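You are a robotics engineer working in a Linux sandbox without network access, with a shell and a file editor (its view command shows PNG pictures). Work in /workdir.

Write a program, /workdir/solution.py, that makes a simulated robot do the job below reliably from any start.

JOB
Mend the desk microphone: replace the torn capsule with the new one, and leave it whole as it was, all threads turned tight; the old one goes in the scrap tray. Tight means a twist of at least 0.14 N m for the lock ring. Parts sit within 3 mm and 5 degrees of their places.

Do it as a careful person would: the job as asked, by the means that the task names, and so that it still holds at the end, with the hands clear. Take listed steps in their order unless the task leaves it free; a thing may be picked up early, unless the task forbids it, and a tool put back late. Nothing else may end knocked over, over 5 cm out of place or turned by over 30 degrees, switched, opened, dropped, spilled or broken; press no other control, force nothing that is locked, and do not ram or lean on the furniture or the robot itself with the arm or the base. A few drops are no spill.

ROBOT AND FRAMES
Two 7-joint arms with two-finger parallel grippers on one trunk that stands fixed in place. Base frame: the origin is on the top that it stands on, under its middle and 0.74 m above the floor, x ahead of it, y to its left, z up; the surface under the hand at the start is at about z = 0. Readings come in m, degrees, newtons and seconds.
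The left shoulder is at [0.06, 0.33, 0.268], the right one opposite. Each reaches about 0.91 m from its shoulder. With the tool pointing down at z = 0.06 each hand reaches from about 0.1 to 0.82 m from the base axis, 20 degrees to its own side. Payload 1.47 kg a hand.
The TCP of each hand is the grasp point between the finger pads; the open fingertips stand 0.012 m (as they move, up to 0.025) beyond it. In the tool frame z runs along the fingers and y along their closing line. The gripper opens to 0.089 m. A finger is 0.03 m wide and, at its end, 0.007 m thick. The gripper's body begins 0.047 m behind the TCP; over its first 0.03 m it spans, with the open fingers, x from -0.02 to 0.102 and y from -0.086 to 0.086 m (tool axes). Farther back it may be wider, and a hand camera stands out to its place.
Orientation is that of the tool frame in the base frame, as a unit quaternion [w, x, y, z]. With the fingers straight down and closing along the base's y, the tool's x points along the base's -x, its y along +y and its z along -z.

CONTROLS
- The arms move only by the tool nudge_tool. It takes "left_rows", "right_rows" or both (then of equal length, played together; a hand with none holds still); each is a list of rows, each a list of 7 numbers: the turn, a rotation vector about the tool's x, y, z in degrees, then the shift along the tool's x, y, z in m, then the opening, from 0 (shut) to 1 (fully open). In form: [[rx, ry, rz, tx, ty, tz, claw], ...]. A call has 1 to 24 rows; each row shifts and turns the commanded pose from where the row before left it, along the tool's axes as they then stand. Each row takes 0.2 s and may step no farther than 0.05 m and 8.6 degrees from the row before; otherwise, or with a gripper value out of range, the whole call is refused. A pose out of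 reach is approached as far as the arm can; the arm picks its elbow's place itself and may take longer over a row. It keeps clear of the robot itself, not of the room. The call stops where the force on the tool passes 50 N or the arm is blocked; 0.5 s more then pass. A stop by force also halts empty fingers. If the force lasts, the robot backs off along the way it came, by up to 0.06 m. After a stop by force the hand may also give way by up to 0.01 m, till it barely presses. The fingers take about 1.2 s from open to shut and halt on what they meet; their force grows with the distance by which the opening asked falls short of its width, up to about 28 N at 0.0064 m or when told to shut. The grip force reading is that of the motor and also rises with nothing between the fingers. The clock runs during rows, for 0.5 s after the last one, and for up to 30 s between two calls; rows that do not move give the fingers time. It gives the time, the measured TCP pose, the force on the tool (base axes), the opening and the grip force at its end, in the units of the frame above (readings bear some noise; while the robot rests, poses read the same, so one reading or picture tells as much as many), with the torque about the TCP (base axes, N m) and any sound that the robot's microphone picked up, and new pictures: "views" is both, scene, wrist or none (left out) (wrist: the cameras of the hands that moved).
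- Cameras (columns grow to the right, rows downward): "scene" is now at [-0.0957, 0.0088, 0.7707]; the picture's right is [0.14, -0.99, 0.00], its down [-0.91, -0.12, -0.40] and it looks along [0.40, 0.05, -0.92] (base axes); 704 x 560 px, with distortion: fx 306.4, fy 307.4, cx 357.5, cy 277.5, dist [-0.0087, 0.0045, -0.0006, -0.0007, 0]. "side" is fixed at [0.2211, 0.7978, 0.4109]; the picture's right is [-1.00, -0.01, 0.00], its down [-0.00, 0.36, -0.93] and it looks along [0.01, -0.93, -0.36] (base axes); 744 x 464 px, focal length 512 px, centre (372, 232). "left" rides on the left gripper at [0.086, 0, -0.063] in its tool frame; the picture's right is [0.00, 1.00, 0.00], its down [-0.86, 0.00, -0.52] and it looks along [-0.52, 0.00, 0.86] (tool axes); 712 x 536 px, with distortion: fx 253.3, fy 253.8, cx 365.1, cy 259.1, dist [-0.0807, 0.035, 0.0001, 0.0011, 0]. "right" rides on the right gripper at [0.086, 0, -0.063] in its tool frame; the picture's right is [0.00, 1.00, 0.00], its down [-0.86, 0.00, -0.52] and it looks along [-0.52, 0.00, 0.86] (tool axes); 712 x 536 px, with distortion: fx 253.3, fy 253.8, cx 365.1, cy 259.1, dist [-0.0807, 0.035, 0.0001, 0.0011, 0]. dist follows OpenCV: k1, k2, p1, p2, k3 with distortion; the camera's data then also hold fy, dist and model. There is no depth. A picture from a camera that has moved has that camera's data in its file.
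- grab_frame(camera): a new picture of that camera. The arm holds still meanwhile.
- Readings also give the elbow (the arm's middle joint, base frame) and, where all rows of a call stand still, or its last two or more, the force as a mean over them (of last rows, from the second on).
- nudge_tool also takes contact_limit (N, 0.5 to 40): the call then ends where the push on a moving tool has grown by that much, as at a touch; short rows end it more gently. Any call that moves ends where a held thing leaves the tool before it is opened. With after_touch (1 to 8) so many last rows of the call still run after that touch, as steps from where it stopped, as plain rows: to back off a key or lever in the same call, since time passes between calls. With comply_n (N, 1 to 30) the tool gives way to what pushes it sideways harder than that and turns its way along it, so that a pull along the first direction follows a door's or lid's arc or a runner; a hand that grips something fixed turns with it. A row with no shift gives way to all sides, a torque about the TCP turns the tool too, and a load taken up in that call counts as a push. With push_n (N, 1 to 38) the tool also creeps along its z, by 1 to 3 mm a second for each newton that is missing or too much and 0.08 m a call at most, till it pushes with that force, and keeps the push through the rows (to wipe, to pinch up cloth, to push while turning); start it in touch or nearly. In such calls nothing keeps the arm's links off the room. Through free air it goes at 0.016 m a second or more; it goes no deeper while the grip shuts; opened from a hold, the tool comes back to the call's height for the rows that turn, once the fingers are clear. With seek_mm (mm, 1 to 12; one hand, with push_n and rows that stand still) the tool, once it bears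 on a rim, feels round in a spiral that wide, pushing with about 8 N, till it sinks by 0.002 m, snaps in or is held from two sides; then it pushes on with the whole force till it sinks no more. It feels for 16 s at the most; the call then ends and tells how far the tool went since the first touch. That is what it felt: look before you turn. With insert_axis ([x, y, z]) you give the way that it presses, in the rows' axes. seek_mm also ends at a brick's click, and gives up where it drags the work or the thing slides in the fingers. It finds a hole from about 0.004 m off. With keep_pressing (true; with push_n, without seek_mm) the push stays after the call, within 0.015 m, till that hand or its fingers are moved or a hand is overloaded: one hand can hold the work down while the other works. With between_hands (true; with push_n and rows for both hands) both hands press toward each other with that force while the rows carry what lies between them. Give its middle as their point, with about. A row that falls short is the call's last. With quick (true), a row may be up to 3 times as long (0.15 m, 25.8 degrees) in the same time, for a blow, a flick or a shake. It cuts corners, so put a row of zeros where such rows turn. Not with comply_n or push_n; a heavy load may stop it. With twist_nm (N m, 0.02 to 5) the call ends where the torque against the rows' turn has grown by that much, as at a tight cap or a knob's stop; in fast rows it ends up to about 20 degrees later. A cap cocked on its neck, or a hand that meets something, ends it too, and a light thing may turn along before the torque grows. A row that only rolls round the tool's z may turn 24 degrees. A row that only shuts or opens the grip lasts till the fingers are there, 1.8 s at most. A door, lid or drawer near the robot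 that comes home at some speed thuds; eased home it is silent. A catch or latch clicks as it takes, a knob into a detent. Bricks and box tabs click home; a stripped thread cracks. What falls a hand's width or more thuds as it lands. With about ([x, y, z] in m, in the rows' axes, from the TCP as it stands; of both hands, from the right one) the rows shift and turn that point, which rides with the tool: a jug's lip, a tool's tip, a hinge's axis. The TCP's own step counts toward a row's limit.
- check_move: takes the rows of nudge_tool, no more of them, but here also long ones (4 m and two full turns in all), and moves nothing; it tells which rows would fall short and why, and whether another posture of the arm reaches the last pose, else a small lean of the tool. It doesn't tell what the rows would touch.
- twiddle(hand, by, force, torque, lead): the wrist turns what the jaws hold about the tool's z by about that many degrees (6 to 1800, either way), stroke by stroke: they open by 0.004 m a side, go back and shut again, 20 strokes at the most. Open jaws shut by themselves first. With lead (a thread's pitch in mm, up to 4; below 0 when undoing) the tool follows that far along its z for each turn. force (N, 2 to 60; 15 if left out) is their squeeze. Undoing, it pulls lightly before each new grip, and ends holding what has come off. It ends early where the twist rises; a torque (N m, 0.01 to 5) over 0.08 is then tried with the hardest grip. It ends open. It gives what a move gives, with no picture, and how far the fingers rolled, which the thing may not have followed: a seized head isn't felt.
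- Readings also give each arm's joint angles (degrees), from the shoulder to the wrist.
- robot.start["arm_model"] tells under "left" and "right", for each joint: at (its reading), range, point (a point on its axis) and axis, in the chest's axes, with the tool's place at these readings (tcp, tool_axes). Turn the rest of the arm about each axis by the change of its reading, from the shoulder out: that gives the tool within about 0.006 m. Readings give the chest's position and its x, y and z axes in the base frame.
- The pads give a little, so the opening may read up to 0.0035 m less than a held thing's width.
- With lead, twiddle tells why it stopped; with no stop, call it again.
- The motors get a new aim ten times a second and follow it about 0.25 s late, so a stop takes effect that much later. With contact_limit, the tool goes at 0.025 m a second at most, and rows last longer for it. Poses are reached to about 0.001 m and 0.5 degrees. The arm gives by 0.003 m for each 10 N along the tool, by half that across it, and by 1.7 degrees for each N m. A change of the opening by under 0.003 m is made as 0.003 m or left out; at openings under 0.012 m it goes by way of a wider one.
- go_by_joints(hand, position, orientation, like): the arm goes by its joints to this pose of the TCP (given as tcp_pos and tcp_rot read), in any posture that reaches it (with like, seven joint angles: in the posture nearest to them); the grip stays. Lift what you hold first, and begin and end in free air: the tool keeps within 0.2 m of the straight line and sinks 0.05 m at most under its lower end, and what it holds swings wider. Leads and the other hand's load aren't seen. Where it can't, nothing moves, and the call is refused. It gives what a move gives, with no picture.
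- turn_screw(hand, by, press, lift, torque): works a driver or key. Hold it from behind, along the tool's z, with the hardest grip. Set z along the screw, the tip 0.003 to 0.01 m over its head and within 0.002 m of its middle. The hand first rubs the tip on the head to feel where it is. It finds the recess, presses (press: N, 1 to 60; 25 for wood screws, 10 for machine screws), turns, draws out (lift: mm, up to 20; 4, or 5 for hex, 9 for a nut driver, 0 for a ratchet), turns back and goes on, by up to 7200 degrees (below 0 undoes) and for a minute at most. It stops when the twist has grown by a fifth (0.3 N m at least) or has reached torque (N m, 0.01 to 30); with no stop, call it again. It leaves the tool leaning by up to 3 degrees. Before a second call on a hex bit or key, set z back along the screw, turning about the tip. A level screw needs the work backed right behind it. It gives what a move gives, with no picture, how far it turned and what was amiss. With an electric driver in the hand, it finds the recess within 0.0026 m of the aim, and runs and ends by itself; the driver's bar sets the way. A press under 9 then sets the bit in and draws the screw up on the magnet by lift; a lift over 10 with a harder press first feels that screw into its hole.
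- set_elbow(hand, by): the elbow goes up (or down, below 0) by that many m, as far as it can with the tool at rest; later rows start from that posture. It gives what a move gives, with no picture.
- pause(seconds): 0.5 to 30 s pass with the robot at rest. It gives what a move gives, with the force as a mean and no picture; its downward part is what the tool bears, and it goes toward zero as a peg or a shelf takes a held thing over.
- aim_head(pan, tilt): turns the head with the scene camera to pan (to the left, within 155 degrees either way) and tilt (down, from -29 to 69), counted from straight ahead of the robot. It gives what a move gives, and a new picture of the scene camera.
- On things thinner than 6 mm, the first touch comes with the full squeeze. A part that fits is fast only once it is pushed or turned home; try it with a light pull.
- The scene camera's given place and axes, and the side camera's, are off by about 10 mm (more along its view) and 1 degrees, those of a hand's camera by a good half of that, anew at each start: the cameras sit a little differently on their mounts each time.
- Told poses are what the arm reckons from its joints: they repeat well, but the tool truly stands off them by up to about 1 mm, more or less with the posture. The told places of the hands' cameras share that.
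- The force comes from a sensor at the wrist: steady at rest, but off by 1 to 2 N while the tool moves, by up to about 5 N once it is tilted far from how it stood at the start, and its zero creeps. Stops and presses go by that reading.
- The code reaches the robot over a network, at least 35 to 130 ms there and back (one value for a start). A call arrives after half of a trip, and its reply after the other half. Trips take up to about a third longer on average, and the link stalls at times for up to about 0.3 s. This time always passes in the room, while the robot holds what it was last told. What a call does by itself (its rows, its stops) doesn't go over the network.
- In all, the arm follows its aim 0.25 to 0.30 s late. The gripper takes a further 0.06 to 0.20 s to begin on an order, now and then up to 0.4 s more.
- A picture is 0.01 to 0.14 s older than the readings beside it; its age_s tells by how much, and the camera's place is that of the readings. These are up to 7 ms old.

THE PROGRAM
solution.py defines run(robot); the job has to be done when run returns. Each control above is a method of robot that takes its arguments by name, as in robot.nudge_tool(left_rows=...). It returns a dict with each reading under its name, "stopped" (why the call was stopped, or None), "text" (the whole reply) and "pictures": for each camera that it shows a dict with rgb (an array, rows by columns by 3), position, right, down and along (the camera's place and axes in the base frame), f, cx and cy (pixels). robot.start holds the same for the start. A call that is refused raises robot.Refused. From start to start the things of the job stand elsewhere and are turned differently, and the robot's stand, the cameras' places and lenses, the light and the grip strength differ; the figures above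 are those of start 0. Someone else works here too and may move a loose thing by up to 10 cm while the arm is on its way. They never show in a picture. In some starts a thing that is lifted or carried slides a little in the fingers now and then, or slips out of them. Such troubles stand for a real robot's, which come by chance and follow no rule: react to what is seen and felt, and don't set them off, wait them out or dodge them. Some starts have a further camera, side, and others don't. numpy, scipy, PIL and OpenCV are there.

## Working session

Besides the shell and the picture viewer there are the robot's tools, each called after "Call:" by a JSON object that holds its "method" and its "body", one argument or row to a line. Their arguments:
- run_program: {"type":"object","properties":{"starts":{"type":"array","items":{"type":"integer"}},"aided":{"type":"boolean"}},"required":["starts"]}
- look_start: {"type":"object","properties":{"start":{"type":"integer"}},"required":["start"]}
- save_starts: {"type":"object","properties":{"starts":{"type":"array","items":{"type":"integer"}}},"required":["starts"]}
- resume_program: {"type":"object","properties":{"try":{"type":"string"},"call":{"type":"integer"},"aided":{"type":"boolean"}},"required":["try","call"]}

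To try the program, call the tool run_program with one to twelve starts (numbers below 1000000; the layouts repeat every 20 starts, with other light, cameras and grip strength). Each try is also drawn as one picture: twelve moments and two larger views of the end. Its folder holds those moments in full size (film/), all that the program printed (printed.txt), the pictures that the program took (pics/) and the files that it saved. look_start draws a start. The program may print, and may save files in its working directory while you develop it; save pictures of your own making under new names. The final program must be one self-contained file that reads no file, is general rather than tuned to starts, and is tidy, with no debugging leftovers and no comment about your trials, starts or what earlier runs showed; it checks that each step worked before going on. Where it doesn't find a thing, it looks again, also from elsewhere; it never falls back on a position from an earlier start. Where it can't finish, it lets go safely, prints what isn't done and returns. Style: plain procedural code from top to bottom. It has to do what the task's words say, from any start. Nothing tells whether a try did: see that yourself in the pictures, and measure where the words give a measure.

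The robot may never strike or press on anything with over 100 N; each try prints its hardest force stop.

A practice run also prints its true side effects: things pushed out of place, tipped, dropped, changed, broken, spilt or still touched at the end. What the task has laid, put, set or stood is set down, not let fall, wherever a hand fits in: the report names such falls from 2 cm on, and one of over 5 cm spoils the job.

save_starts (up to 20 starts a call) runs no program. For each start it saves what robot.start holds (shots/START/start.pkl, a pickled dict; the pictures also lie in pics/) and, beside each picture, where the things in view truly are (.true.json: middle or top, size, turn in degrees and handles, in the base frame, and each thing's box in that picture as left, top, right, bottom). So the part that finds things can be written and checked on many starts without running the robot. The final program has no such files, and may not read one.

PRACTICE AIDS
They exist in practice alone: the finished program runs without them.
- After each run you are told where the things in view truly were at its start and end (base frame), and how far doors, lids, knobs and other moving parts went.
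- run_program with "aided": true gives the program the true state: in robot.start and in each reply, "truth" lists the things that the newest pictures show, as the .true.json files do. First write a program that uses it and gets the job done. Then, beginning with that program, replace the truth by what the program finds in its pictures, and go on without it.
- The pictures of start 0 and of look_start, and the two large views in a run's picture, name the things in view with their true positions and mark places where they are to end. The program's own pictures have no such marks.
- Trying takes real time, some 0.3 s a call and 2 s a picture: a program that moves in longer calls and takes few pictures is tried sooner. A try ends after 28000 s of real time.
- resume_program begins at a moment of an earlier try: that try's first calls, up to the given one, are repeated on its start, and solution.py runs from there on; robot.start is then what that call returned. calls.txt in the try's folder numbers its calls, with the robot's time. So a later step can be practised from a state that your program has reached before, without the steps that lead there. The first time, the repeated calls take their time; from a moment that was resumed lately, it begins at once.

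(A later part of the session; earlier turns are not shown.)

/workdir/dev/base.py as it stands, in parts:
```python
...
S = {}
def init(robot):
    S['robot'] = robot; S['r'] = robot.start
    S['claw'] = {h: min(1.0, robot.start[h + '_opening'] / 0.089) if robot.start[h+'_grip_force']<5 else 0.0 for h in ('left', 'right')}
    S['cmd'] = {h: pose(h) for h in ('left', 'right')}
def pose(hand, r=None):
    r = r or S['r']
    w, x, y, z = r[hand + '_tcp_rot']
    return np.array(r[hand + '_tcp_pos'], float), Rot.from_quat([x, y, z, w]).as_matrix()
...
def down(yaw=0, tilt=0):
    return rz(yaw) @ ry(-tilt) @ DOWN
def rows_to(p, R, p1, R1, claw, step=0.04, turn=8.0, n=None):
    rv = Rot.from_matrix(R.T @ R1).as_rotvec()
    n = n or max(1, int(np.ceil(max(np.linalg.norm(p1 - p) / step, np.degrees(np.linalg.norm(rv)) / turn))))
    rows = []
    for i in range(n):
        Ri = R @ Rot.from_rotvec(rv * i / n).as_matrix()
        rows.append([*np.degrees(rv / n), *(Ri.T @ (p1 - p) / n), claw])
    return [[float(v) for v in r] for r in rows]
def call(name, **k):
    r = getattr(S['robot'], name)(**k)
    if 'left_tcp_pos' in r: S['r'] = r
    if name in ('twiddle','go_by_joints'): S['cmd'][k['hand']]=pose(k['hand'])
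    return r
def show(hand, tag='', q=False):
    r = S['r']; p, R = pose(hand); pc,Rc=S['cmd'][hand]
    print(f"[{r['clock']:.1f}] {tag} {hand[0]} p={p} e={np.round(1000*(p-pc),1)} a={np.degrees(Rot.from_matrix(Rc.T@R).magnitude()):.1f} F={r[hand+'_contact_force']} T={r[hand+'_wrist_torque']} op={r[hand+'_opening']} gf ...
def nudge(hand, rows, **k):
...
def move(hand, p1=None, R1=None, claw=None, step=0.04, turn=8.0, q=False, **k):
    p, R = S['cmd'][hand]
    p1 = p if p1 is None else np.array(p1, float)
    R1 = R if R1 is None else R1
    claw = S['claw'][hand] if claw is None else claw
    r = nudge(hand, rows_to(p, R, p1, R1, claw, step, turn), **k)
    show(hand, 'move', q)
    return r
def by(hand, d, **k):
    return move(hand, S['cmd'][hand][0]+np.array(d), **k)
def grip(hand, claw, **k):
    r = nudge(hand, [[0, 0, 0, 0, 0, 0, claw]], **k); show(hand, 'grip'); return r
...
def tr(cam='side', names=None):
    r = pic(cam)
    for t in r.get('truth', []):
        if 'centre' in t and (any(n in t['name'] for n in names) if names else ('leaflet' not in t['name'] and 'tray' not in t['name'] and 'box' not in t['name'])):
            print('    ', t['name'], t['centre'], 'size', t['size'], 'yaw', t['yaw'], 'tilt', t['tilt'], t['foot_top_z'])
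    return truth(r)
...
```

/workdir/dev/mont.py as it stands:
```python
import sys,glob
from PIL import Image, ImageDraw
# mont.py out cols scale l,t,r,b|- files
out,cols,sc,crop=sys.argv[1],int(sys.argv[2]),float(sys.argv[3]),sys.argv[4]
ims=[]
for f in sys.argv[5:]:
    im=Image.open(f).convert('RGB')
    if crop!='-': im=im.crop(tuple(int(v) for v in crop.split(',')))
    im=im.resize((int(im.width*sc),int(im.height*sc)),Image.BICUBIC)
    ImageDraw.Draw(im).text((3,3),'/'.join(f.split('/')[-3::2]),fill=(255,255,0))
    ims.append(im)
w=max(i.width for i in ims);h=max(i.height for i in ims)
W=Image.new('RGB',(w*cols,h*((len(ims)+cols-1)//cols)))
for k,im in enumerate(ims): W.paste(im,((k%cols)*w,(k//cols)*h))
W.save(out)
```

Call:
{"method": "resume_program", "body": {
  "try": "008_start0",
  "call": 184,
  "aided": true
}}

```text
start 0: the program ran to its end; ended at 254 s after 36 calls; force stops 0; side effects: none; picture: runs/009_start0/film.png
truly, at the start (base frame, m): microphone body middle [0.206, 0.066, 0.053], turned -37.0 degrees; mesh grille middle [0.206, 0.066, 0.119], turned -37.0 degrees; new capsule middle [0.264, -0.273, 0.007], turned -11.0 degrees; lock ring middle [0.206, 0.066, 0.085], turned -37.0 degrees; scrap tray top [0.225, 0.28, 0.003], turned -90.0 degrees; microphone leaflet middle [0.447, 0.067, 0.133], turned -82.0 degrees; scrap tray middle [0.225, 0.28, 0.013], turned -90.0 degrees
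truly, at the end (base frame, m): microphone body middle [0.203, 0.063, 0.053], turned -36.0 degrees; pop screen middle [0.295, -0.01, 0.025], turned -36.0 degrees; mesh grille middle [0.19, -0.11, 0.033], turned -36.0 degrees; new capsule middle [0.264, -0.273, 0.007], turned -11.0 degrees; lock ring middle [0.28, -0.101, 0.008], turned 172.0 degrees; torn capsule middle [0.224, 0.28, 0.023], turned -37.0 degrees; scrap tray top [0.225, 0.28, 0.003], turned -90.0 degrees; microphone leaflet middle [0.447, 0.067, 0.133], turned -82.0 degrees; silica gel box middle [0.295, 0.62, 0.03], turned -99.0 degrees; scrap tray middle [0.225, 0.28, 0.013], turned -90.0 degrees
3]  
[238.8] gbj r p=[ 0.3005 -0.1495  0.2505] e=[0. 0. 0.] a=0.0 F=[0.0, 0.2, -0.1] T=[-0.03, 0.01, -0.01] op=0.0708 gf=0.0 [26.1, -35.5, 8.7, 144.5, 5.7, 70.5, -21.9]  
    TEXT: 
[-0.0581, -0.379, 0.537]
[240.0] move r p=[ 0.3    -0.1496  0.1994] e=[-0.5 -0.1 -1.1] a=0.1 F=[0.1, 0.2, 0.1] T=[-0.01, 0.02, 0.0] op=0.0708 gf=0.0 [26.3, -33.3, 9.5, 151.5, 6.3, 61.3, -22.0]  
[241.9] move r p=[ 0.3006 -0.0512  0.1998] e=[ 0.1 -1.7 -0.7] a=0.1 F=[-0.1, 0.0, -0.2] T=[0.01, -0.01, -0.01] op=0.0708 gf=0.2 [29.1, -19.0, 18.8, 140.1, 7.5, 57.8, -10.3]  
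[244.3] roll90 r p=[ 0.2995 -0.0507  0.1996] e=[-1.  -1.2 -0.9] a=0.2 F=[-0.1, 0.0, -0.1] T=[0.0, -0.01, -0.01] op=0.0708 gf=0.2   
[245.9] roll-90 r p=[ 0.2993 -0.0501  0.2003] e=[-1.2 -0.6 -0.2] a=0.4 F=[-0.2, 0.4, 0.1] T=[-0.07, -0.02, -0.02] op=0.0708 gf=0.0   
[245.9]  r p=[ 0.2993 -0.0501  0.2003] e=[-1.2 -0.6 -0.2] a=0.4 F=[-0.2, 0.4, 0.1] T=[-0.07, -0.02, -0.02] op=0.0708 gf=0.0 [29.3, -19.1, 18.9, 140.1, 7.3, 57.8, -10.2]  
[248.2] gbj r p=[ 0.3004 -0.1502  0.2501] e=[0. 0. 0.] a=0.0 F=[-0.1, 0.2, 0.1] T=[-0.02, 0.0, -0.02] op=0.0708 gf=0.2 [101.7, -58.0, -46.6, 141.7, -38.1, 86.4, 21.4]  
    TEXT: 
[0.144, -0.5471, 0.4542]
[249.2] move r p=[ 0.3001 -0.1499  0.1997] e=[-0.3  0.3 -0.4] a=0.3 F=[0.0, 0.1, -0.3] T=[-0.03, 0.01, -0.01] op=0.0708 gf=0.0 [101.1, -57.8, -52.3, 148.0, -42.9, 79.5, 22.3]  
[250.4] move r p=[ 0.3007 -0.0499  0.1995] e=[ 0.3  0.3 -0.6] a=0.4 F=[0.2, -0.1, 0.0] T=[0.03, 0.02, -0.02] op=0.0708 gf=0.1 [120.4, -41.2, -61.5, 137.3, -38.1, 70.0, 27.5]  
[252.0] roll90 r p=[ 0.3003 -0.0502  0.1993] e=[-0.1  0.  -0.8] a=0.5 F=[-0.2, 0.1, 0.0] T=[-0.01, -0.01, -0.01] op=0.0708 gf=0.1   
[253.6] roll-90 r p=[ 0.3002 -0.0504  0.1996] e=[-0.2 -0.2 -0.5] a=0.3 F=[0.0, 0.5, -0.1] T=[-0.06, 0.0, 0.0] op=0.0708 gf=0.0   
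[253.6]  r p=[ 0.3002 -0.0504  0.1996] e=[-0.2 -0.2 -0.5] a=0.3 F=[0.0, 0.5, -0.1] T=[-0.06, 0.0, 0.0] op=0.0708 gf=0.0 [120.0, -41.5, -61.2, 137.6, -38.2, 69.8, 27.4]  
{'stopped': None, 'text': "right hand would fall short: row 2 (row 2: the arm would meet the robot's body; short by 0.0 m and 79.0 degrees; another posture of the arm reaches the last pose)", 'right hand would fall short': "row 2 (row 2: the arm would meet the robot's body; short by 0.0 m and 79.0 degrees; another posture of the arm reaches the last pose)"}
{'stopped': None, 'text': 'every row is in reach', 'every row is in reach': ''}
{'stopped': None, 'text': 'every row is in reach', 'every row is in reach': ''}
```

```bash
cd /workdir; d=$(ls -d runs/* | tail -1); echo $d; cat $d/printed.txt | cut -c1-200 | head -32
```

```text
runs/009_start0
[210.2] move r p=[0.1786 0.0284 0.16  ] e=[-0.6 -0.3  0. ] a=0.2 F=[0.5, 0.0, -0.5] T=[0.0, 0.06, 0.02] op=0.0884 gf=0.0   
[211.4] move r p=[0.2046 0.065  0.1605] e=[-0.4  0.5  0.5] a=0.3 F=[0.4, 0.1, -0.4] T=[-0.01, 0.05, -0.01] op=0.0884 gf=0.0   
[212.6] move r p=[0.2054 0.0654 0.0757] e=[0.4 0.9 0.7] a=0.3 F=[-0.2, 0.2, 0.0] T=[-0.02, -0.01, 0.0] op=0.0715 gf=0.1   
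[214.6] grip r p=[0.2055 0.0646 0.0755] e=[0.5 0.1 0.5] a=0.1 F=[2.6, 1.0, 0.0] T=[-0.09, 0.02, 0.02] op=0.048 gf=27.8   
[215.4] move r p=[0.2053 0.0643 0.0755] e=[ 0.3 -0.2 -2.5] a=0.1 F=[3.5, 2.8, -8.0] T=[0.42, -0.08, 0.08] op=0.048 gf=28.3   
    TEXT: right joints allow a turn about the tool's z of: [200.0, -190.0]
[216.2] move r p=[0.2045 0.0631 0.0754] e=[0. 0. 0.] a=0.0 F=[1.8, 2.9, -14.3] T=[0.49, 0.07, -0.13] op=0.048 gf=27.6   
[217.0] move r p=[0.2034 0.0622 0.0764] e=[-1.1 -0.9 -2. ] a=0.3 F=[0.0, 0.4, -22.9] T=[0.0, 0.0, -0.02] op=0.048 gf=27.9   
[217.8] move r p=[0.2035 0.0622 0.0791] e=[-1.  -0.9 -2.3] a=0.2 F=[0.0, 0.0, -23.9] T=[0.03, 0.02, -0.01] op=0.048 gf=27.4   
[219.4] weigh r p=[0.2035 0.0621 0.079 ] e=[-1.  -1.  -2.4] a=0.2 F=[-0.1, 0.0, -23.5] T=[0.01, -0.01, -0.01] op=0.048 gf=28.1   
     microphone body [0.203, 0.061, 0.056] size [0.132, 0.132, 0.106] yaw -37.0 tilt 0 [0.003, 0.11]
    TEXT: right joints allow a turn about the tool's z of: [200.0, -190.0]
[221.3] move r p=[0.2039 0.0632 0.0755] e=[0. 0. 0.] a=0.0 F=[-4.2, -10.0, 1.5] T=[-0.41, -0.18, -0.15] op=0.048 gf=27.6   
[222.1] roll4 r p=[0.2046 0.0646 0.0754] e=[ 0.7  1.4 -0.1] a=0.7 F=[-0.9, -5.2, -3.4] T=[-0.05, 0.17, 0.45] op=0.048 gf=27.9   
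[222.9] roll4 r p=[0.2055 0.0656 0.0755] e=[1.6 2.4 0. ] a=0.7 F=[0.8, -3.4, -3.3] T=[-0.06, -0.09, 0.41] op=0.0475 gf=27.0   
[223.9] roll-4 r p=[0.2053 0.0654 0.0755] e=[1.4 2.2 0. ] a=1.7 F=[0.9, -0.5, -0.2] T=[-0.08, 0.12, -0.71] op=0.048 gf=27.4   
[224.7] roll-4 r p=[0.2046 0.0653 0.0754] e=[ 0.7  2.1 -0.1] a=1.6 F=[-0.8, -0.1, -0.3] T=[-0.1, -0.06, -0.82] op=0.048 gf=27.5   
     microphone body [0.203, 0.063, 0.053] size [0.132, 0.132, 0.106] yaw -36.0 tilt 0 [0.0, 0.106]
[226.0] grip r p=[0.2046 0.0653 0.0754] e=[ 0.7  2.1 -0.1] a=0.5 F=[-0.1, 0.0, 0.0] T=[0.0, 0.0, 0.0] op=0.0708 gf=0.0   
[227.2] move r p=[0.2044 0.0642 0.1954] e=[ 0.5  1.  -0.1] a=0.7 F=[0.1, 0.2, -0.3] T=[-0.01, 0.02, 0.0] op=0.0708 gf=0.2   
[230.5] gbj r p=[ 0.3004 -0.1503  0.2503] e=[0. 0. 0.] a=0.0 F=[-0.1, 0.1, 0.0] T=[-0.01, -0.02, -0.01] op=0.0708 gf=0.1 [37.2, -35.5, -0.6, 145.0, 0.1, 69.9, -16.4]  
    TEXT: 
[-0.041, -0.4081, 0.537]
[231.5] move r p=[ 0.2999 -0.15    0.1995] e=[-0.5  0.3 -0.8] a=0.1 F=[0.1, 0.2, 0.0] T=[-0.03, 0.01, -0.02] op=0.0708 gf=0.0 [37.0, -33.0, -0.3, 151.8, 0.2, 60.8, -16.5]  
[233.5] move r p=[ 0.2995 -0.0507  0.1995] e=[-0.9 -0.4 -0.8] a=0.1 F=[0.0, -0.2, 0.0] T=[0.04, -0.01, -0.01] op=0.0708 gf=0.0 [40.8, -18.4, 8.0, 140.5, 3.3, 57.2, -6.4]  
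[235.1] roll90 r p=[ 0.2997 -0.0506  0.1995] e=[-0.7 -0.3 -0.8] a=0.2 F=[0.0, 0.2, 0.0] T=[-0.03, 0.02, -0.01] op=0.0708 gf=0.0   
[236.9] roll-90 r p=[ 0.2995 -0.0516  0.1996] e=[-0.9 -1.3 -0.7] a=0.5 F=[0.0, 0.1, 0.1] T=[-0.01, 0.01, -0.01] op=0.0708 gf=0.0   
[236.9]  r p=[ 0.2995 -0.0516  0.1996] e=[-0.9 -1.3 -0.7] a=0.5 F=[0.0, 0.1, 0.1] T=[-0.01, 0.01, -0.01] op=0.0708 gf=0.0 [39.3, -18.4, 9.2, 140.3, 3.8, 57.5, -7.3]  
[238.8] gbj r p=[ 0.3005 -0.1495  0.2505] e=[0. 0. 0.] a=0.0 F=[0.0, 0.2, -0.1] T=[-0.03, 0.01, -0.01] op=0.0708 gf=0.0 [26.1, -35.5, 8.7, 144.5, 5.7, 70.5, -21.9]  
    TEXT: 
[-0.0581, -0.379, 0.537]
[240.0] move r p=[ 0.3    -0.1496  0.1994] e=[-0.5 -0.1 -1.1] a=0.1 F=[0.1, 0.2, 0.1] T=[-0.01, 0.02, 0.0] op=0.0708 gf=0.0 [26.3, -33.3, 9.5, 151.5, 6.3, 61.3, -22.0]  
```

```bash
cd /workdir
cat >> dev/base.py <<'E'
def gbj(h,p,R,like=None):
    q=Rot.from_matrix(R).as_quat()
    r=call('go_by_joints',hand=h,position=list(map(float,p)),orientation=[q[3],*q[:3]],like=like); S['cmd'][h]=(np.array(p,float),R); show(h,'gbj',True)
def settle(h,p,R=None,tol=0.0002):
    for i in range(6):
        pm,Rm=pose(h); e=np.array(p)-pm
        if np.linalg.norm(e)<tol: break
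        pc,Rc=S['cmd'][h]
        nudge(h,rows_to(pc,Rc,pc+e,Rc if R is None else R@Rm.T@Rc,S['claw'][h]))
        print('   settle',np.round(1000*e,1),'->',np.round(1000*(np.array(p)-pose(h)[0]),1), '' if R is None else np.round(Rot.from_matrix(R@pose(h)[1].T).as_rotvec(degrees=True),2))
def uv(a): return np.array([np.cos(np.radians(a)),np.sin(np.radians(a)),0])
E
cat > solution.py <<'E'
import sys; sys.path.insert(0,'/workdir/dev')
from base import *
def run(robot):
    init(robot)
    h='right'
    by(h,[0,0,0.15])
    u=-101; d=np.array([0.264,-0.273,0])+0.005*uv(u)
    gbj(h,d+[0.02,0,0.2],down(u),[20,-30,0,150,0,50,0])
    move(h,d+[0,0,0.06],claw=0.55); tr(h,['new'])
    move(h,d+[0,0,0.027]); grip(h,0); tr(h,['new'])
    by(h,[0,0,0.03])
    w=np.array([0.46,-0.28,0]); u=-173
    move(h,w+[0,0,0.057],down(u),q=True); by(h,[0,0,-0.025]); by(h,[0,0,-0.01],step=0.002,contact_limit=2)
    grip(h,0.55); by(h,[0,0,0.05]); tr(h,['new'])
    R=down(u,-55); c=w+[0,0,0.007]
    # finger's low corner 2 mm over the table
    g=c-R[:,2]*0.017+np.array([0,0,0.0118])
    move(h,g-R[:,2]*0.04,R,q=True); tr(h,['new'])
    move(h,g,R,q=True,contact_limit=4); grip(h,0); tr(h,['new'])
    rel=R.T@(c-pose(h)[0])
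    by(h,[0,0,0.04])
    R2=down(u,35); c2=w+[0,0,0.024]
    move(h,c2-R2@rel+[0,0,0.03],R2,q=True); tr(h,['new']); tr(names=['new'])
    by(h,[0,0,-0.025]); by(h,[0,0,-0.01],step=0.002,contact_limit=2); tr(names=['new'])
    grip(h,0.55); by(h,-R2[:,2]*0.04); tr(h,['new']); by(h,[0,0,0.04])
    move(h,w+[0,0,0.09],down(u+90),q=True); tr(h,['new'])
E
```

```text
(no output)
```

Call:
{"method": "resume_program", "body": {
  "try": "008_start0",
  "call": 184,
  "aided": true
}}

```text
start 0: the program ran to its end; ended at 248 s after 32 calls; force stops 0; side effects: none; picture: runs/010_start0/film.png
truly, at the start (base frame, m): microphone body middle [0.206, 0.066, 0.053], turned -37.0 degrees; mesh grille middle [0.206, 0.066, 0.119], turned -37.0 degrees; new capsule middle [0.264, -0.273, 0.007], turned -11.0 degrees; lock ring middle [0.206, 0.066, 0.085], turned -37.0 degrees; scrap tray top [0.225, 0.28, 0.003], turned -90.0 degrees; microphone leaflet middle [0.447, 0.067, 0.133], turned -82.0 degrees; scrap tray middle [0.225, 0.28, 0.013], turned -90.0 degrees
truly, at the end (base frame, m): microphone body middle [0.205, 0.064, 0.053], turned -37.0 degrees; pop screen middle [0.295, -0.01, 0.025], turned -36.0 degrees; mesh grille middle [0.19, -0.11, 0.033], turned -36.0 degrees; new capsule middle [0.46, -0.28, 0.019], turned -83.0 degrees; lock ring middle [0.28, -0.101, 0.008], turned 172.0 degrees; torn capsule middle [0.224, 0.28, 0.023], turned -37.0 degrees; scrap tray top [0.225, 0.28, 0.003], turned -90.0 degrees; lint free wipes box middle [0.295, -0.58, 0.03], turned -81.0 degrees; microphone leaflet middle [0.447, 0.067, 0.133], turned -82.0 degrees; silica gel box middle [0.295, 0.62, 0.03], turned -99.0 degrees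; scrap tray middle [0.225, 0.28, 0.013], turned -90.0 degrees
04, -0.01, 0.0] op=0.0488 gf=0.0   
     new capsule [0.465, -0.28, 0.007] size [0.028, 0.014, 0.038] yaw -84.0 tilt 92 [-0.001, 0.014]
[230.8] move r p=[ 0.4135 -0.2855  0.0523] e=[-0.2  0.2  0.8] a=0.4 F=[1.5, -0.3, -1.0] T=[0.01, 0.0, 0.08] op=0.0488 gf=0.0 [12.7, 38.9, -4.9, 172.9, -0.2, -86.7, 3.3]  
     new capsule [0.465, -0.28, 0.007] size [0.028, 0.014, 0.038] yaw -84.0 tilt 92 [-0.001, 0.014]
[233.1] move r p=[ 0.4462 -0.2812  0.0283] e=[ 0.   0.5 -0.3] a=0.3 F=[1.4, -0.3, -0.9] T=[0.03, 0.01, 0.07] op=0.0488 gf=0.1 [12.5, 43.4, -4.6, 165.3, 0.0, -83.5, 3.5]  
[234.9] grip r p=[ 0.4462 -0.2812  0.0284] e=[ 0.   0.5 -0.2] a=0.4 F=[1.4, -0.4, -0.6] T=[0.02, 0.0, 0.06] op=0.0279 gf=27.7   
     new capsule [0.465, -0.279, 0.007] size [0.028, 0.014, 0.038] yaw -84.0 tilt 92 [-0.001, 0.014]
[236.1] move r p=[ 0.4458 -0.2809  0.069 ] e=[-0.4  0.8  0.4] a=0.4 F=[1.4, -0.1, -0.9] T=[0.01, 0.03, 0.04] op=0.0279 gf=28.0   
[239.1] move r p=[ 0.4809 -0.2774  0.0688] e=[-0.3 -0.5  1. ] a=0.3 F=[-1.7, -1.3, 0.1] T=[0.18, -0.22, -0.11] op=0.0279 gf=28.1 [0.8, 31.9, 7.4, 101.0, -3.3, 82.3, 2.8]  
     new capsule [0.459, -0.28, 0.049] size [0.028, 0.014, 0.038] yaw -83.0 tilt 3 [0.03, 0.069]
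     new capsule [0.459, -0.28, 0.049] size [0.028, 0.014, 0.038] yaw -83.0 tilt 3 [0.03, 0.069]
[240.1] move r p=[ 0.4813 -0.2771  0.0437] e=[ 0.1 -0.2  0.9] a=0.4 F=[-1.2, -1.1, -0.4] T=[0.16, -0.13, -0.1] op=0.0279 gf=27.5   
[241.7] move r p=[ 0.4807 -0.2773  0.0385] e=[0. 0. 0.] a=0.0 F=[-1.5, -1.0, 0.5] T=[0.16, -0.18, -0.1] op=0.0279 gf=28.4  stopped in row 5 (right hand): the force on the tool changed by as much as was asked; the  
     new capsule [0.459, -0.28, 0.019] size [0.028, 0.014, 0.038] yaw -83.0 tilt 3 [0.0, 0.039]
[243.0] grip r p=[ 0.4806 -0.2773  0.0385] e=[-0.1  0.   0. ] a=0.0 F=[-1.4, -1.2, 0.1] T=[0.17, -0.16, -0.11] op=0.0484 gf=0.0   
[244.0] move r p=[ 0.5038 -0.2745  0.0713] e=[0.3 0.  0. ] a=0.0 F=[-1.3, -1.1, 0.2] T=[0.14, -0.17, -0.11] op=0.0484 gf=0.0   
     new capsule [0.46, -0.28, 0.019] size [0.028, 0.014, 0.038] yaw -83.0 tilt 0 [0.0, 0.038]
[244.9] move r p=[ 0.5035 -0.2745  0.111 ] e=[ 0.   0.  -0.3] a=0.0 F=[-1.9, -1.1, 0.5] T=[0.15, -0.25, -0.08] op=0.0484 gf=0.1   
[247.9] move r p=[ 0.4608 -0.2808  0.0905] e=[ 0.8 -0.8  0.5] a=0.2 F=[0.1, 0.1, -0.1] T=[-0.01, 0.03, -0.01] op=0.0484 gf=0.0 [-9.3, 0.8, 16.3, 141.4, -0.3, 37.8, -89.5]  
     new capsule [0.46, -0.28, 0.019] size [0.028, 0.014, 0.038] yaw -83.0 tilt 0 [0.0, 0.038]
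```

```bash
cd /workdir; d=$(ls -d runs/* | tail -1); echo $d; cat $d/printed.txt | cut -c1-200 | head -22; tail -1 $d/calls.txt; python3 dev/mont.py my/m.png 4 1.6 215,170,505,430 $(ls $d/pics/*_right.png | tail -7)
```

```text
runs/010_start0
[210.6] move r p=[0.1788 0.0289 0.2301] e=[-0.3  0.1  0.2] a=0.1 F=[0.7, 0.2, -0.3] T=[0.0, 0.1, 0.01] op=0.0884 gf=0.1   
[214.9] gbj r p=[ 0.2828 -0.2778  0.1993] e=[-0.2  0.1 -0.7] a=0.3 F=[-0.2, -0.1, 0.0] T=[0.04, -0.02, -0.02] op=0.0884 gf=0.2 [54.4, -61.5, -33.9, 159.5, -29.8, 79.0, -36.0]  
[216.3] move r p=[ 0.2621 -0.2779  0.0597] e=[-0.9  0.  -0.3] a=0.3 F=[-0.1, 0.1, 0.3] T=[-0.02, -0.01, 0.0] op=0.0484 gf=0.0   
     new capsule [0.264, -0.273, 0.007] size [0.028, 0.014, 0.038] yaw -11.0 tilt 92 [-0.001, 0.014]
[217.2] move r p=[ 0.2628 -0.2785  0.0271] e=[-0.2 -0.6  0.1] a=0.3 F=[0.0, -0.2, 0.1] T=[0.03, 0.0, 0.0] op=0.0484 gf=0.0   
[218.9] grip r p=[ 0.2627 -0.2783  0.027 ] e=[-0.3 -0.4  0. ] a=0.2 F=[-0.2, 0.1, 0.5] T=[-0.01, 0.01, 0.0] op=0.0279 gf=28.5   
     new capsule [0.263, -0.273, 0.007] size [0.028, 0.014, 0.038] yaw -12.0 tilt 92 [-0.001, 0.015]
[219.8] move r p=[ 0.2627 -0.2779  0.057 ] e=[-0.3  0.   0. ] a=0.2 F=[0.2, 0.0, -0.3] T=[-0.01, 0.05, -0.02] op=0.0279 gf=28.0   
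[222.2] move r p=[ 0.4605 -0.2804  0.0565] e=[ 0.5 -0.4 -0.5] a=0.4 F=[-0.4, 0.2, -0.1] T=[-0.02, -0.05, 0.0] op=0.0279 gf=28.0 [74.2, 15.1, -65.3, 141.5, 24.7, 34.7, -18.4]  
[223.0] move r p=[ 0.4599 -0.2802  0.0317] e=[-0.1 -0.2 -0.3] a=0.3 F=[-0.4, 0.1, 0.1] T=[-0.02, -0.04, 0.0] op=0.0279 gf=27.3   
[224.6] move r p=[ 0.4601 -0.2804  0.0269] e=[0. 0. 0.] a=0.0 F=[0.2, -0.1, 0.4] T=[0.01, 0.01, -0.01] op=0.0279 gf=27.9  stopped in row 5 (right hand): the force on the tool changed by as much as was
[226.2] grip r p=[ 0.4601 -0.2804  0.0268] e=[ 0.   0.  -0.1] a=0.0 F=[-0.1, 0.1, 0.2] T=[-0.01, 0.0, -0.01] op=0.0488 gf=0.0   
[227.2] move r p=[ 0.4596 -0.2804  0.0767] e=[-0.5  0.  -0.2] a=0.1 F=[-0.3, 0.3, -0.4] T=[-0.04, -0.01, 0.0] op=0.0488 gf=0.0   
     new capsule [0.465, -0.28, 0.007] size [0.028, 0.014, 0.038] yaw -84.0 tilt 92 [-0.001, 0.014]
[230.8] move r p=[ 0.4135 -0.2855  0.0523] e=[-0.2  0.2  0.8] a=0.4 F=[1.5, -0.3, -1.0] T=[0.01, 0.0, 0.08] op=0.0488 gf=0.0 [12.7, 38.9, -4.9, 172.9, -0.2, -86.7, 3.3]  
     new capsule [0.465, -0.28, 0.007] size [0.028, 0.014, 0.038] yaw -84.0 tilt 92 [-0.001, 0.014]
[233.1] move r p=[ 0.4462 -0.2812  0.0283] e=[ 0.   0.5 -0.3] a=0.3 F=[1.4, -0.3, -0.9] T=[0.03, 0.01, 0.07] op=0.0488 gf=0.1 [12.5, 43.4, -4.6, 165.3, 0.0, -83.5, 3.5]  
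[234.9] grip r p=[ 0.4462 -0.2812  0.0284] e=[ 0.   0.5 -0.2] a=0.4 F=[1.4, -0.4, -0.6] T=[0.02, 0.0, 0.06] op=0.0279 gf=27.7   
     new capsule [0.465, -0.279, 0.007] size [0.028, 0.014, 0.038] yaw -84.0 tilt 92 [-0.001, 0.014]
[236.1] move r p=[ 0.4458 -0.2809  0.069 ] e=[-0.4  0.8  0.4] a=0.4 F=[1.4, -0.1, -0.9] T=[0.01, 0.03, 0.04] op=0.0279 gf=28.0   
[239.1] move r p=[ 0.4809 -0.2774  0.0688] e=[-0.3 -0.5  1. ] a=0.3 F=[-1.7, -1.3, 0.1] T=[0.18, -0.22, -0.11] op=0.0279 gf=28.1 [0.8, 31.9, 7.4, 101.0, -3.3, 82.3, 2.8]  
     new capsule [0.459, -0.28, 0.049] size [0.028, 0.014, 0.038] yaw -83.0 tilt 3 [0.03, 0.069]
216 248.0 s grab_frame
```

View /workdir/my/m.png

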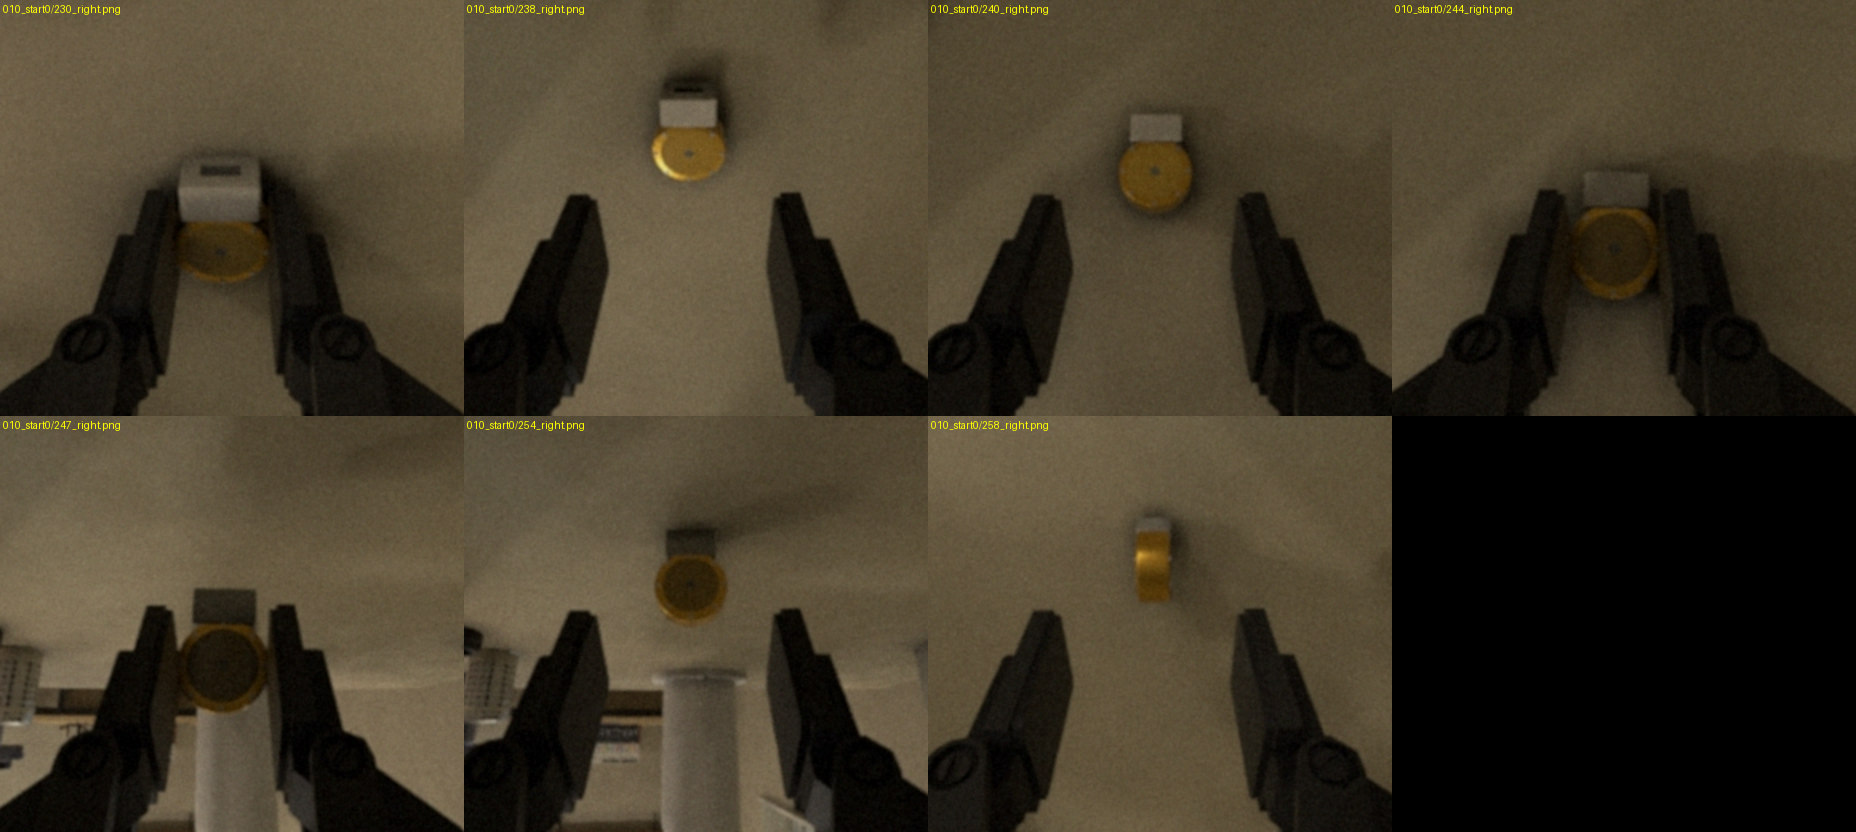

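```bash
cd /workdir; cat > solution.py <<'E'
import sys; sys.path.insert(0,'/workdir/dev')
from base import *
def run(robot):
    init(robot)
    h='right'
    w=np.array([0.46,-0.28,0.037])
    move(h,w,down(-83)); settle(h,w); grip(h,0); tr(h,['new'])
    by(h,[0,0,0.14])
    R=down(-217); m=np.array([0.2047,0.0645,0.149])
    gbj(h,m+[0,0,0.03],R,[70,0,0,130,0,50,100]); tr(h,['new','body'])
    move(h,m,R); settle(h,m,R); tr(h,['new','body'])
    for dx,dy in [(0,0),(0,1),(0,2),(0,-1),(0,-2),(1,0),(2,0),(-1,0),(-2,0)]:
        t=m+R@np.array([dx,dy,0])/1000-[0,0,0.003]
        move(h,t); settle(h,t,tol=0.0003)
        print('OFFSET',dx,dy)
        by(h,[0,0,-0.012],step=0.001,contact_limit=2); print('   AT',np.round(1000*R.T@(pose(h)[0]-m),1))
        move(h,t)
E
```

```text
(no output)
```

Call:
{"method": "resume_program", "body": {
  "try": "010_start0",
  "call": 216,
  "aided": true
}}

```text
start 0: the program ran to its end; ended at 343 s after 83 calls; force stops 0; side effects: none; picture: runs/011_start0/film.png
truly, at the start (base frame, m): microphone body middle [0.206, 0.066, 0.053], turned -37.0 degrees; mesh grille middle [0.206, 0.066, 0.119], turned -37.0 degrees; new capsule middle [0.264, -0.273, 0.007], turned -11.0 degrees; lock ring middle [0.206, 0.066, 0.085], turned -37.0 degrees; scrap tray top [0.225, 0.28, 0.003], turned -90.0 degrees; microphone leaflet middle [0.447, 0.067, 0.133], turned -82.0 degrees; scrap tray middle [0.225, 0.28, 0.013], turned -90.0 degrees
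truly, at the end (base frame, m): microphone body middle [0.205, 0.064, 0.053], turned -37.0 degrees; pop screen middle [0.295, -0.01, 0.025], turned -36.0 degrees; mesh grille middle [0.19, -0.11, 0.033], turned -36.0 degrees; new capsule middle [0.448, -0.276, 0.007], turned -83.0 degrees; lock ring middle [0.28, -0.101, 0.008], turned 172.0 degrees; torn capsule middle [0.224, 0.28, 0.023], turned -37.0 degrees; scrap tray top [0.225, 0.28, 0.003], turned -90.0 degrees; microphone leaflet middle [0.447, 0.067, 0.133], turned -82.0 degrees; scrap tray middle [0.225, 0.28, 0.013], turned -90.0 degrees; silica gel box middle [0.295, 0.62, 0.03], turned -99.0 degrees
-0.3 -0.3] 
   settle [ 0.3 -0.3 -0.3] -> [ 0.3 -0.2 -0.2] 
   settle [ 0.3 -0.2 -0.2] -> [0.4 1.  0.6] 
   settle [0.4 1.  0.6] -> [-0.7 -0.4 -0.3] 
   settle [-0.7 -0.4 -0.3] -> [ 0.5 -0.1  0. ] 
   settle [ 0.5 -0.1  0. ] -> [-0.5 -0.3 -0.4] 
OFFSET 1 0
[314.3] move r p=[0.2054 0.0642 0.1341] e=[-0.3 -0.3  2. ] a=0.3 F=[0.0, 0.0, 0.1] T=[-0.01, 0.01, 0.0] op=0.0 gf=22.6   
   AT [ 0.7 -0.2 14.9]
[315.1] move r p=[0.2055 0.0632 0.1485] e=[ 0.  -0.7  2.5] a=0.3 F=[0.0, 0.2, -0.1] T=[0.0, -0.01, -0.01] op=0.0 gf=22.6   
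[315.9] move r p=[0.2071 0.0624 0.1481] e=[ 0.8 -0.9  2.1] a=0.3 F=[0.0, 0.1, 0.0] T=[-0.02, 0.02, -0.01] op=0.0 gf=22.3   
   settle [-0.8  0.9 -2.1] -> [ 1.  -0.4  0.3] 
   settle [ 1.  -0.4  0.3] -> [-0.4 -0.3  0.2] 
   settle [-0.4 -0.3  0.2] -> [-0.5  0.5 -0.8] 
   settle [-0.5  0.5 -0.8] -> [ 0.7 -0.2  0.3] 
   settle [ 0.7 -0.2  0.3] -> [-0.2 -0.6  0.2] 
   settle [-0.2 -0.6  0.2] -> [0.5 0.6 0.3] 
OFFSET 2 0
[324.0] move r p=[0.2059 0.0628 0.1346] e=[-0.2 -0.4  2.5] a=0.3 F=[-0.1, -0.1, 0.2] T=[0.01, -0.01, -0.01] op=0.0 gf=22.3   
   AT [ 2.   0.6 14.4]
[324.8] move r p=[0.2067 0.0624 0.1484] e=[ 0.4 -0.9  2.4] a=0.3 F=[0.1, 0.0, 0.0] T=[0.0, 0.01, -0.03] op=0.0 gf=22.4   
[325.6] move r p=[0.2042 0.0647 0.1483] e=[ 0.3 -0.4  2.3] a=0.3 F=[0.1, -0.2, -0.1] T=[0.02, 0.01, 0.0] op=0.0 gf=22.4   
   settle [-0.3  0.4 -2.3] -> [ 0.7  0.3 -0.2] 
   settle [ 0.7  0.3 -0.2] -> [-0.7  0.2  0.2] 
   settle [-0.7  0.2  0.2] -> [ 0.8 -1.   0.1] 
   settle [ 0.8 -1.   0.1] -> [-0.7  0.2  0.2] 
   settle [-0.7  0.2  0.2] -> [ 0.5  0.3 -1. ] 
   settle [ 0.5  0.3 -1. ] -> [-0.4  0.1  0.6] 
OFFSET -1 0
[333.7] move r p=[0.2039 0.065  0.1332] e=[-0.3 -0.5  2.2] a=0.3 F=[0.0, 0.0, 0.1] T=[0.01, 0.0, -0.03] op=0.0 gf=22.9   
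   AT [-0.9  0.1 15.8]
[334.5] move r p=[0.2038 0.0643 0.1482] e=[-0.1 -0.8  2.2] a=0.3 F=[0.2, 0.2, 0.0] T=[-0.04, 0.05, -0.01] op=0.0 gf=22.9   
[335.3] move r p=[0.2031 0.0652 0.1488] e=[-0.  -0.5  2.8] a=0.3 F=[0.2, 0.1, -0.1] T=[0.0, 0.04, -0.02] op=0.0 gf=23.0   
   settle [ 0.   0.5 -2.8] -> [-0.1  0.3 -0.4] 
   settle [-0.1  0.3 -0.4] -> [0.  0.4 0.7] 
   settle [0.  0.4 0.7] -> [ 0.3 -0.7 -0.2] 
   settle [ 0.3 -0.7 -0.2] -> [ 0.   0.2 -0.2] 
OFFSET -2 0
[341.8] move r p=[0.2031 0.0657 0.1344] e=[-0.2 -0.5  3.1] a=0.3 F=[-0.1, 0.2, 0.1] T=[-0.03, 0.01, -0.03] op=0.0 gf=22.7   
   AT [-2.   0.  14.6]
[342.6] move r p=[0.2025 0.0646 0.1491] e=[-0.6 -1.1  3.1] a=0.3 F=[0.1, 0.0, 0.0] T=[0.0, 0.03, -0.01] op=0.0 gf=22.5
```

```bash
cd /workdir; d=$(ls -d runs/* | tail -1); echo $d; head -24 $d/printed.txt | cut -c1-170; grep -A2 OFFSET $d/printed.txt | grep -v '^--' | cut -c1-150; tail -1 $d/calls.txt
```

```text
runs/011_start0
[249.4] move r p=[ 0.4604 -0.2788  0.0377] e=[0.4 1.2 0.7] a=0.2 F=[0.1, -0.1, 0.2] T=[0.01, 0.02, -0.01] op=0.0493 gf=0.0   
   settle [-0.4 -1.2 -0.7] -> [0.6 0.1 0.7] 
   settle [0.6 0.1 0.7] -> [-0.4  0.1 -0.5] 
   settle [-0.4  0.1 -0.5] -> [0.7 0.2 0.9] 
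   settle [0.7 0.2 0.9] -> [-0.5 -0.1 -0.5] 
   settle [-0.5 -0.1 -0.5] -> [-0.5 -0.1 -0.5] 
   settle [-0.5 -0.1 -0.5] -> [0.9 0.2 0.6] 
[255.9] grip r p=[ 0.4615 -0.28    0.0388] e=[2.  1.  2.4] a=0.4 F=[1.8, 0.2, 4.1] T=[0.03, -0.04, -0.02] op=0.0 gf=22.4   
     new capsule [0.45, -0.275, 0.007] size [0.028, 0.014, 0.038] yaw -83.0 tilt 90 [0.0, 0.014]
[258.2] move r p=[ 0.461  -0.2805  0.1756] e=[ 1.5  0.5 -0.8] a=0.2 F=[0.1, 0.3, -0.3] T=[-0.03, 0.03, 0.0] op=0.0 gf=22.6   
[262.9] gbj r p=[0.2048 0.0642 0.1787] e=[ 0.1 -0.3 -0.3] a=0.3 F=[0.2, -0.2, 0.1] T=[0.04, 0.04, 0.0] op=0.0 gf=22.8 [68.0, -5.9, 1.8, 132.0, 0.3, 54.1, 106.3]  
     microphone body [0.205, 0.064, 0.053] size [0.132, 0.132, 0.106] yaw -37.0 tilt 0 [0.0, 0.106]
     new capsule [0.448, -0.276, 0.007] size [0.028, 0.014, 0.038] yaw -83.0 tilt 92 [-0.001, 0.014]
[264.6] move r p=[0.2046 0.0648 0.1492] e=[-0.1  0.3  0.2] a=0.2 F=[0.2, 0.2, 0.1] T=[-0.04, 0.06, -0.01] op=0.0 gf=22.4   
   settle [ 0.1 -0.3 -0.2] -> [ 0.2 -0.4 -0.2] [0.   0.36 0.2 ]
   settle [ 0.2 -0.4 -0.2] -> [-0.2  0.8 -0.2] [ 0.07 -0.14 -0.17]
   settle [-0.2  0.8 -0.2] -> [ 0.2 -0.5 -0.1] [ 0.07 -0.15  0.34]
   settle [ 0.2 -0.5 -0.1] -> [ 0.1 -0.5 -0.1] [ 0.07 -0.14 -0.17]
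   settle [ 0.1 -0.5 -0.1] -> [-0.3  0.5  0.8] [-0.51  0.29 -0.17]
   settle [-0.3  0.5  0.8] -> [-0.2  0.5 -0.3] [ 0.18 -0.18  0.34]
     microphone body [0.205, 0.064, 0.053] size [0.132, 0.132, 0.106] yaw -37.0 tilt 0 [0.0, 0.106]
     new capsule [0.448, -0.276, 0.007] size [0.028, 0.014, 0.038] yaw -83.0 tilt 92 [-0.001, 0.014]
[270.5] move r p=[0.2049 0.0646 0.146 ] e=[0.2 0.1 0. ] a=0.2 F=[0.3, 0.2, 0.2] T=[-0.02, 0.05, 0.0] op=0.0 gf=23.0   
OFFSET 0 0
OFFSET 0 0
[273.7] move r p=[0.2052 0.0648 0.1349] e=[0.5 0.3 0.9] a=0.2 F=[0.1, 0.2, 0.1] T=[-0.02, 0.02, -0.01] op=0.0 gf=22.8   
   AT [ 0.2 -0.5 14.1]
OFFSET 0 1
[283.6] move r p=[0.2037 0.0639 0.1342] e=[-0.4  0.4  0.7] a=0.3 F=[0.0, 0.0, 0.3] T=[0.01, 0.02, 0.0] op=0.0 gf=23.1   
   AT [-0.4  1.1 14.8]
OFFSET 0 2
[289.2] move r p=[0.2034 0.0628 0.1348] e=[-0.3 -0.1  1.7] a=0.3 F=[0.2, -0.1, 0.0] T=[0.01, 0.04, -0.01] op=0.0 gf=22.8   
   AT [-0.   2.1 14.2]
OFFSET 0 -1
[294.9] move r p=[0.2054 0.0656 0.1338] e=[-0.   0.2  1.2] a=0.3 F=[-0.1, 0.0, 0.3] T=[0.0, -0.01, -0.01] op=0.0 gf=21.8   
   AT [-0.1 -1.3 15.2]
OFFSET 0 -2
[304.6] move r p=[0.206  0.0664 0.1342] e=[ 0.4 -0.1  1.8] a=0.3 F=[0.0, 0.0, 0.0] T=[0.0, 0.0, 0.0] op=0.0 gf=22.2   
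   AT [-0.1 -2.3 14.8]
OFFSET 1 0
[314.3] move r p=[0.2054 0.0642 0.1341] e=[-0.3 -0.3  2. ] a=0.3 F=[0.0, 0.0, 0.1] T=[-0.01, 0.01, 0.0] op=0.0 gf=22.6   
   AT [ 0.7 -0.2 14.9]
OFFSET 2 0
[324.0] move r p=[0.2059 0.0628 0.1346] e=[-0.2 -0.4  2.5] a=0.3 F=[-0.1, -0.1, 0.2] T=[0.01, -0.01, -0.01] op=0.0 gf=22.3   
   AT [ 2.   0.6 14.4]
OFFSET -1 0
[333.7] move r p=[0.2039 0.065  0.1332] e=[-0.3 -0.5  2.2] a=0.3 F=[0.0, 0.0, 0.1] T=[0.01, 0.0, -0.03] op=0.0 gf=22.9   
   AT [-0.9  0.1 15.8]
OFFSET -2 0
[341.8] move r p=[0.2031 0.0657 0.1344] e=[-0.2 -0.5  3.1] a=0.3 F=[-0.1, 0.2, 0.1] T=[-0.03, 0.01, -0.03] op=0.0 gf=22.7   
   AT [-2.   0.  14.6]
299 342.6 s nudge_tool
```

```bash
cd /workdir; d=runs/011_start0; ls $d/pics/*_right.png | tail -5; ls $d/film; sed -n 214,228p $d/calls.txt; python3 dev/mont.py my/m.png 3 1.6 215,170,505,430 $(ls $d/pics/*_right.png | tail -4 | head -2)
```

```text
runs/011_start0/pics/259_right.png
runs/011_start0/pics/268_right.png
runs/011_start0/pics/272_right.png
runs/011_start0/pics/280_right.png
00_209s.png
01_222s.png
02_235s.png
03_248s.png
04_263s.png
05_277s.png
06_277s.png
07_292s.png
08_308s.png
09_325s.png
10_343s.png
11_343s.png
214 245.0 s nudge_tool
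215 248.2 s nudge_tool
216 248.3 s grab_frame
217 249.4 s nudge_tool
218 250.2 s nudge_tool
219 251.0 s nudge_tool
220 251.8 s nudge_tool
221 252.6 s nudge_tool
222 253.4 s nudge_tool
223 254.2 s nudge_tool
224 255.9 s nudge_tool
225 255.9 s grab_frame
226 258.2 s nudge_tool
227 262.9 s go_by_joints
228 263.0 s grab_frame
```

View /workdir/my/m.png

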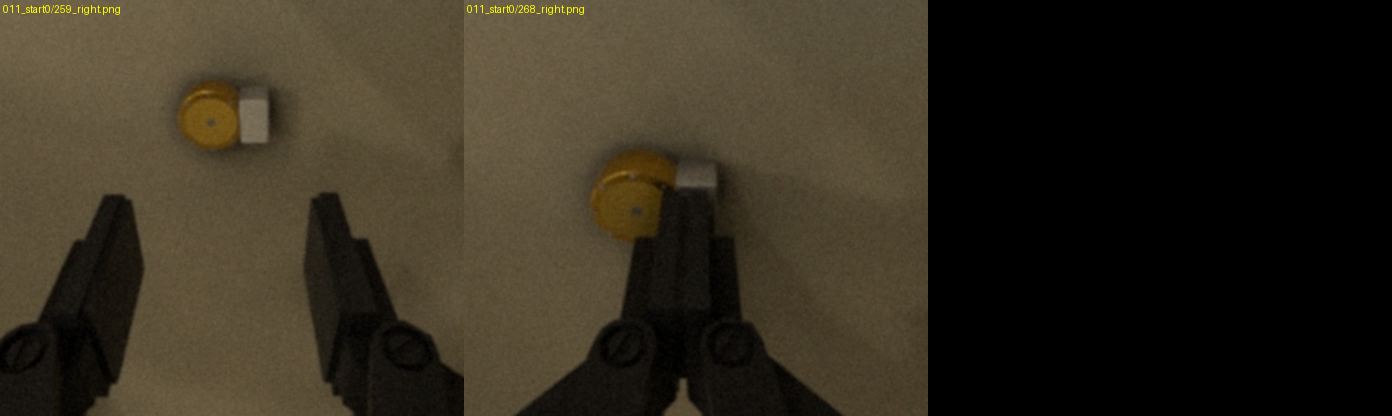

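```bash
cd /workdir; sed -n 196,216p runs/010_start0/calls.txt | tr '\n' ';'; cat > solution.py <<'E'
import sys; sys.path.insert(0,'/workdir/dev')
from base import *
def run(robot):
    init(robot)
    h='right'
    w=np.array([0.46,-0.28,0]); u=-173
    R=down(u,-55); c=w+[0,0,0.007]
    tr(names=['new'])
    rel=R.T@(c-pose(h)[0])
    by(h,[0,0,0.04])
    R2=down(u,35); c2=w+[0,0,0.024]
    move(h,c2-R2@rel+[0,0,0.03],R2,q=True); tr(h,names=['new'])
    by(h,[0,0,-0.025])
    for k in range(4):
        by(h,[0,0,-0.01],step=0.002,contact_limit=2); tr(h,names=['new'])
        grip(h,0.55); tr(h,names=['new'])
        call('pause',seconds=3); tr(h,names=['new'])
        by(h,-R2[:,2]*0.04); tr(h,['new']); by(h,R2[:,2]*0.04); grip(h,0); by(h,[0,0,0.005])
E
```

```text
196 226.2 s nudge_tool;197 227.2 s nudge_tool;198 227.3 s grab_frame;199 230.8 s nudge_tool;200 230.9 s grab_frame;201 233.1 s nudge_tool;202 234.9 s nudge_tool;203 235.0 s grab_frame;204 236.1 s nudge_tool;205 239.1 s nudge_tool;206 239.2 s grab_frame;207 239.3 s grab_frame;208 240.1 s nudge_tool;209 241.7 s nudge_tool;210 241.8 s grab_frame;211 243.0 s nudge_tool;212 244.0 s nudge_tool;213 244.1 s grab_frame;214 244.9 s nudge_tool;215 247.9 s nudge_tool;216 248.0 s grab_frame;
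```

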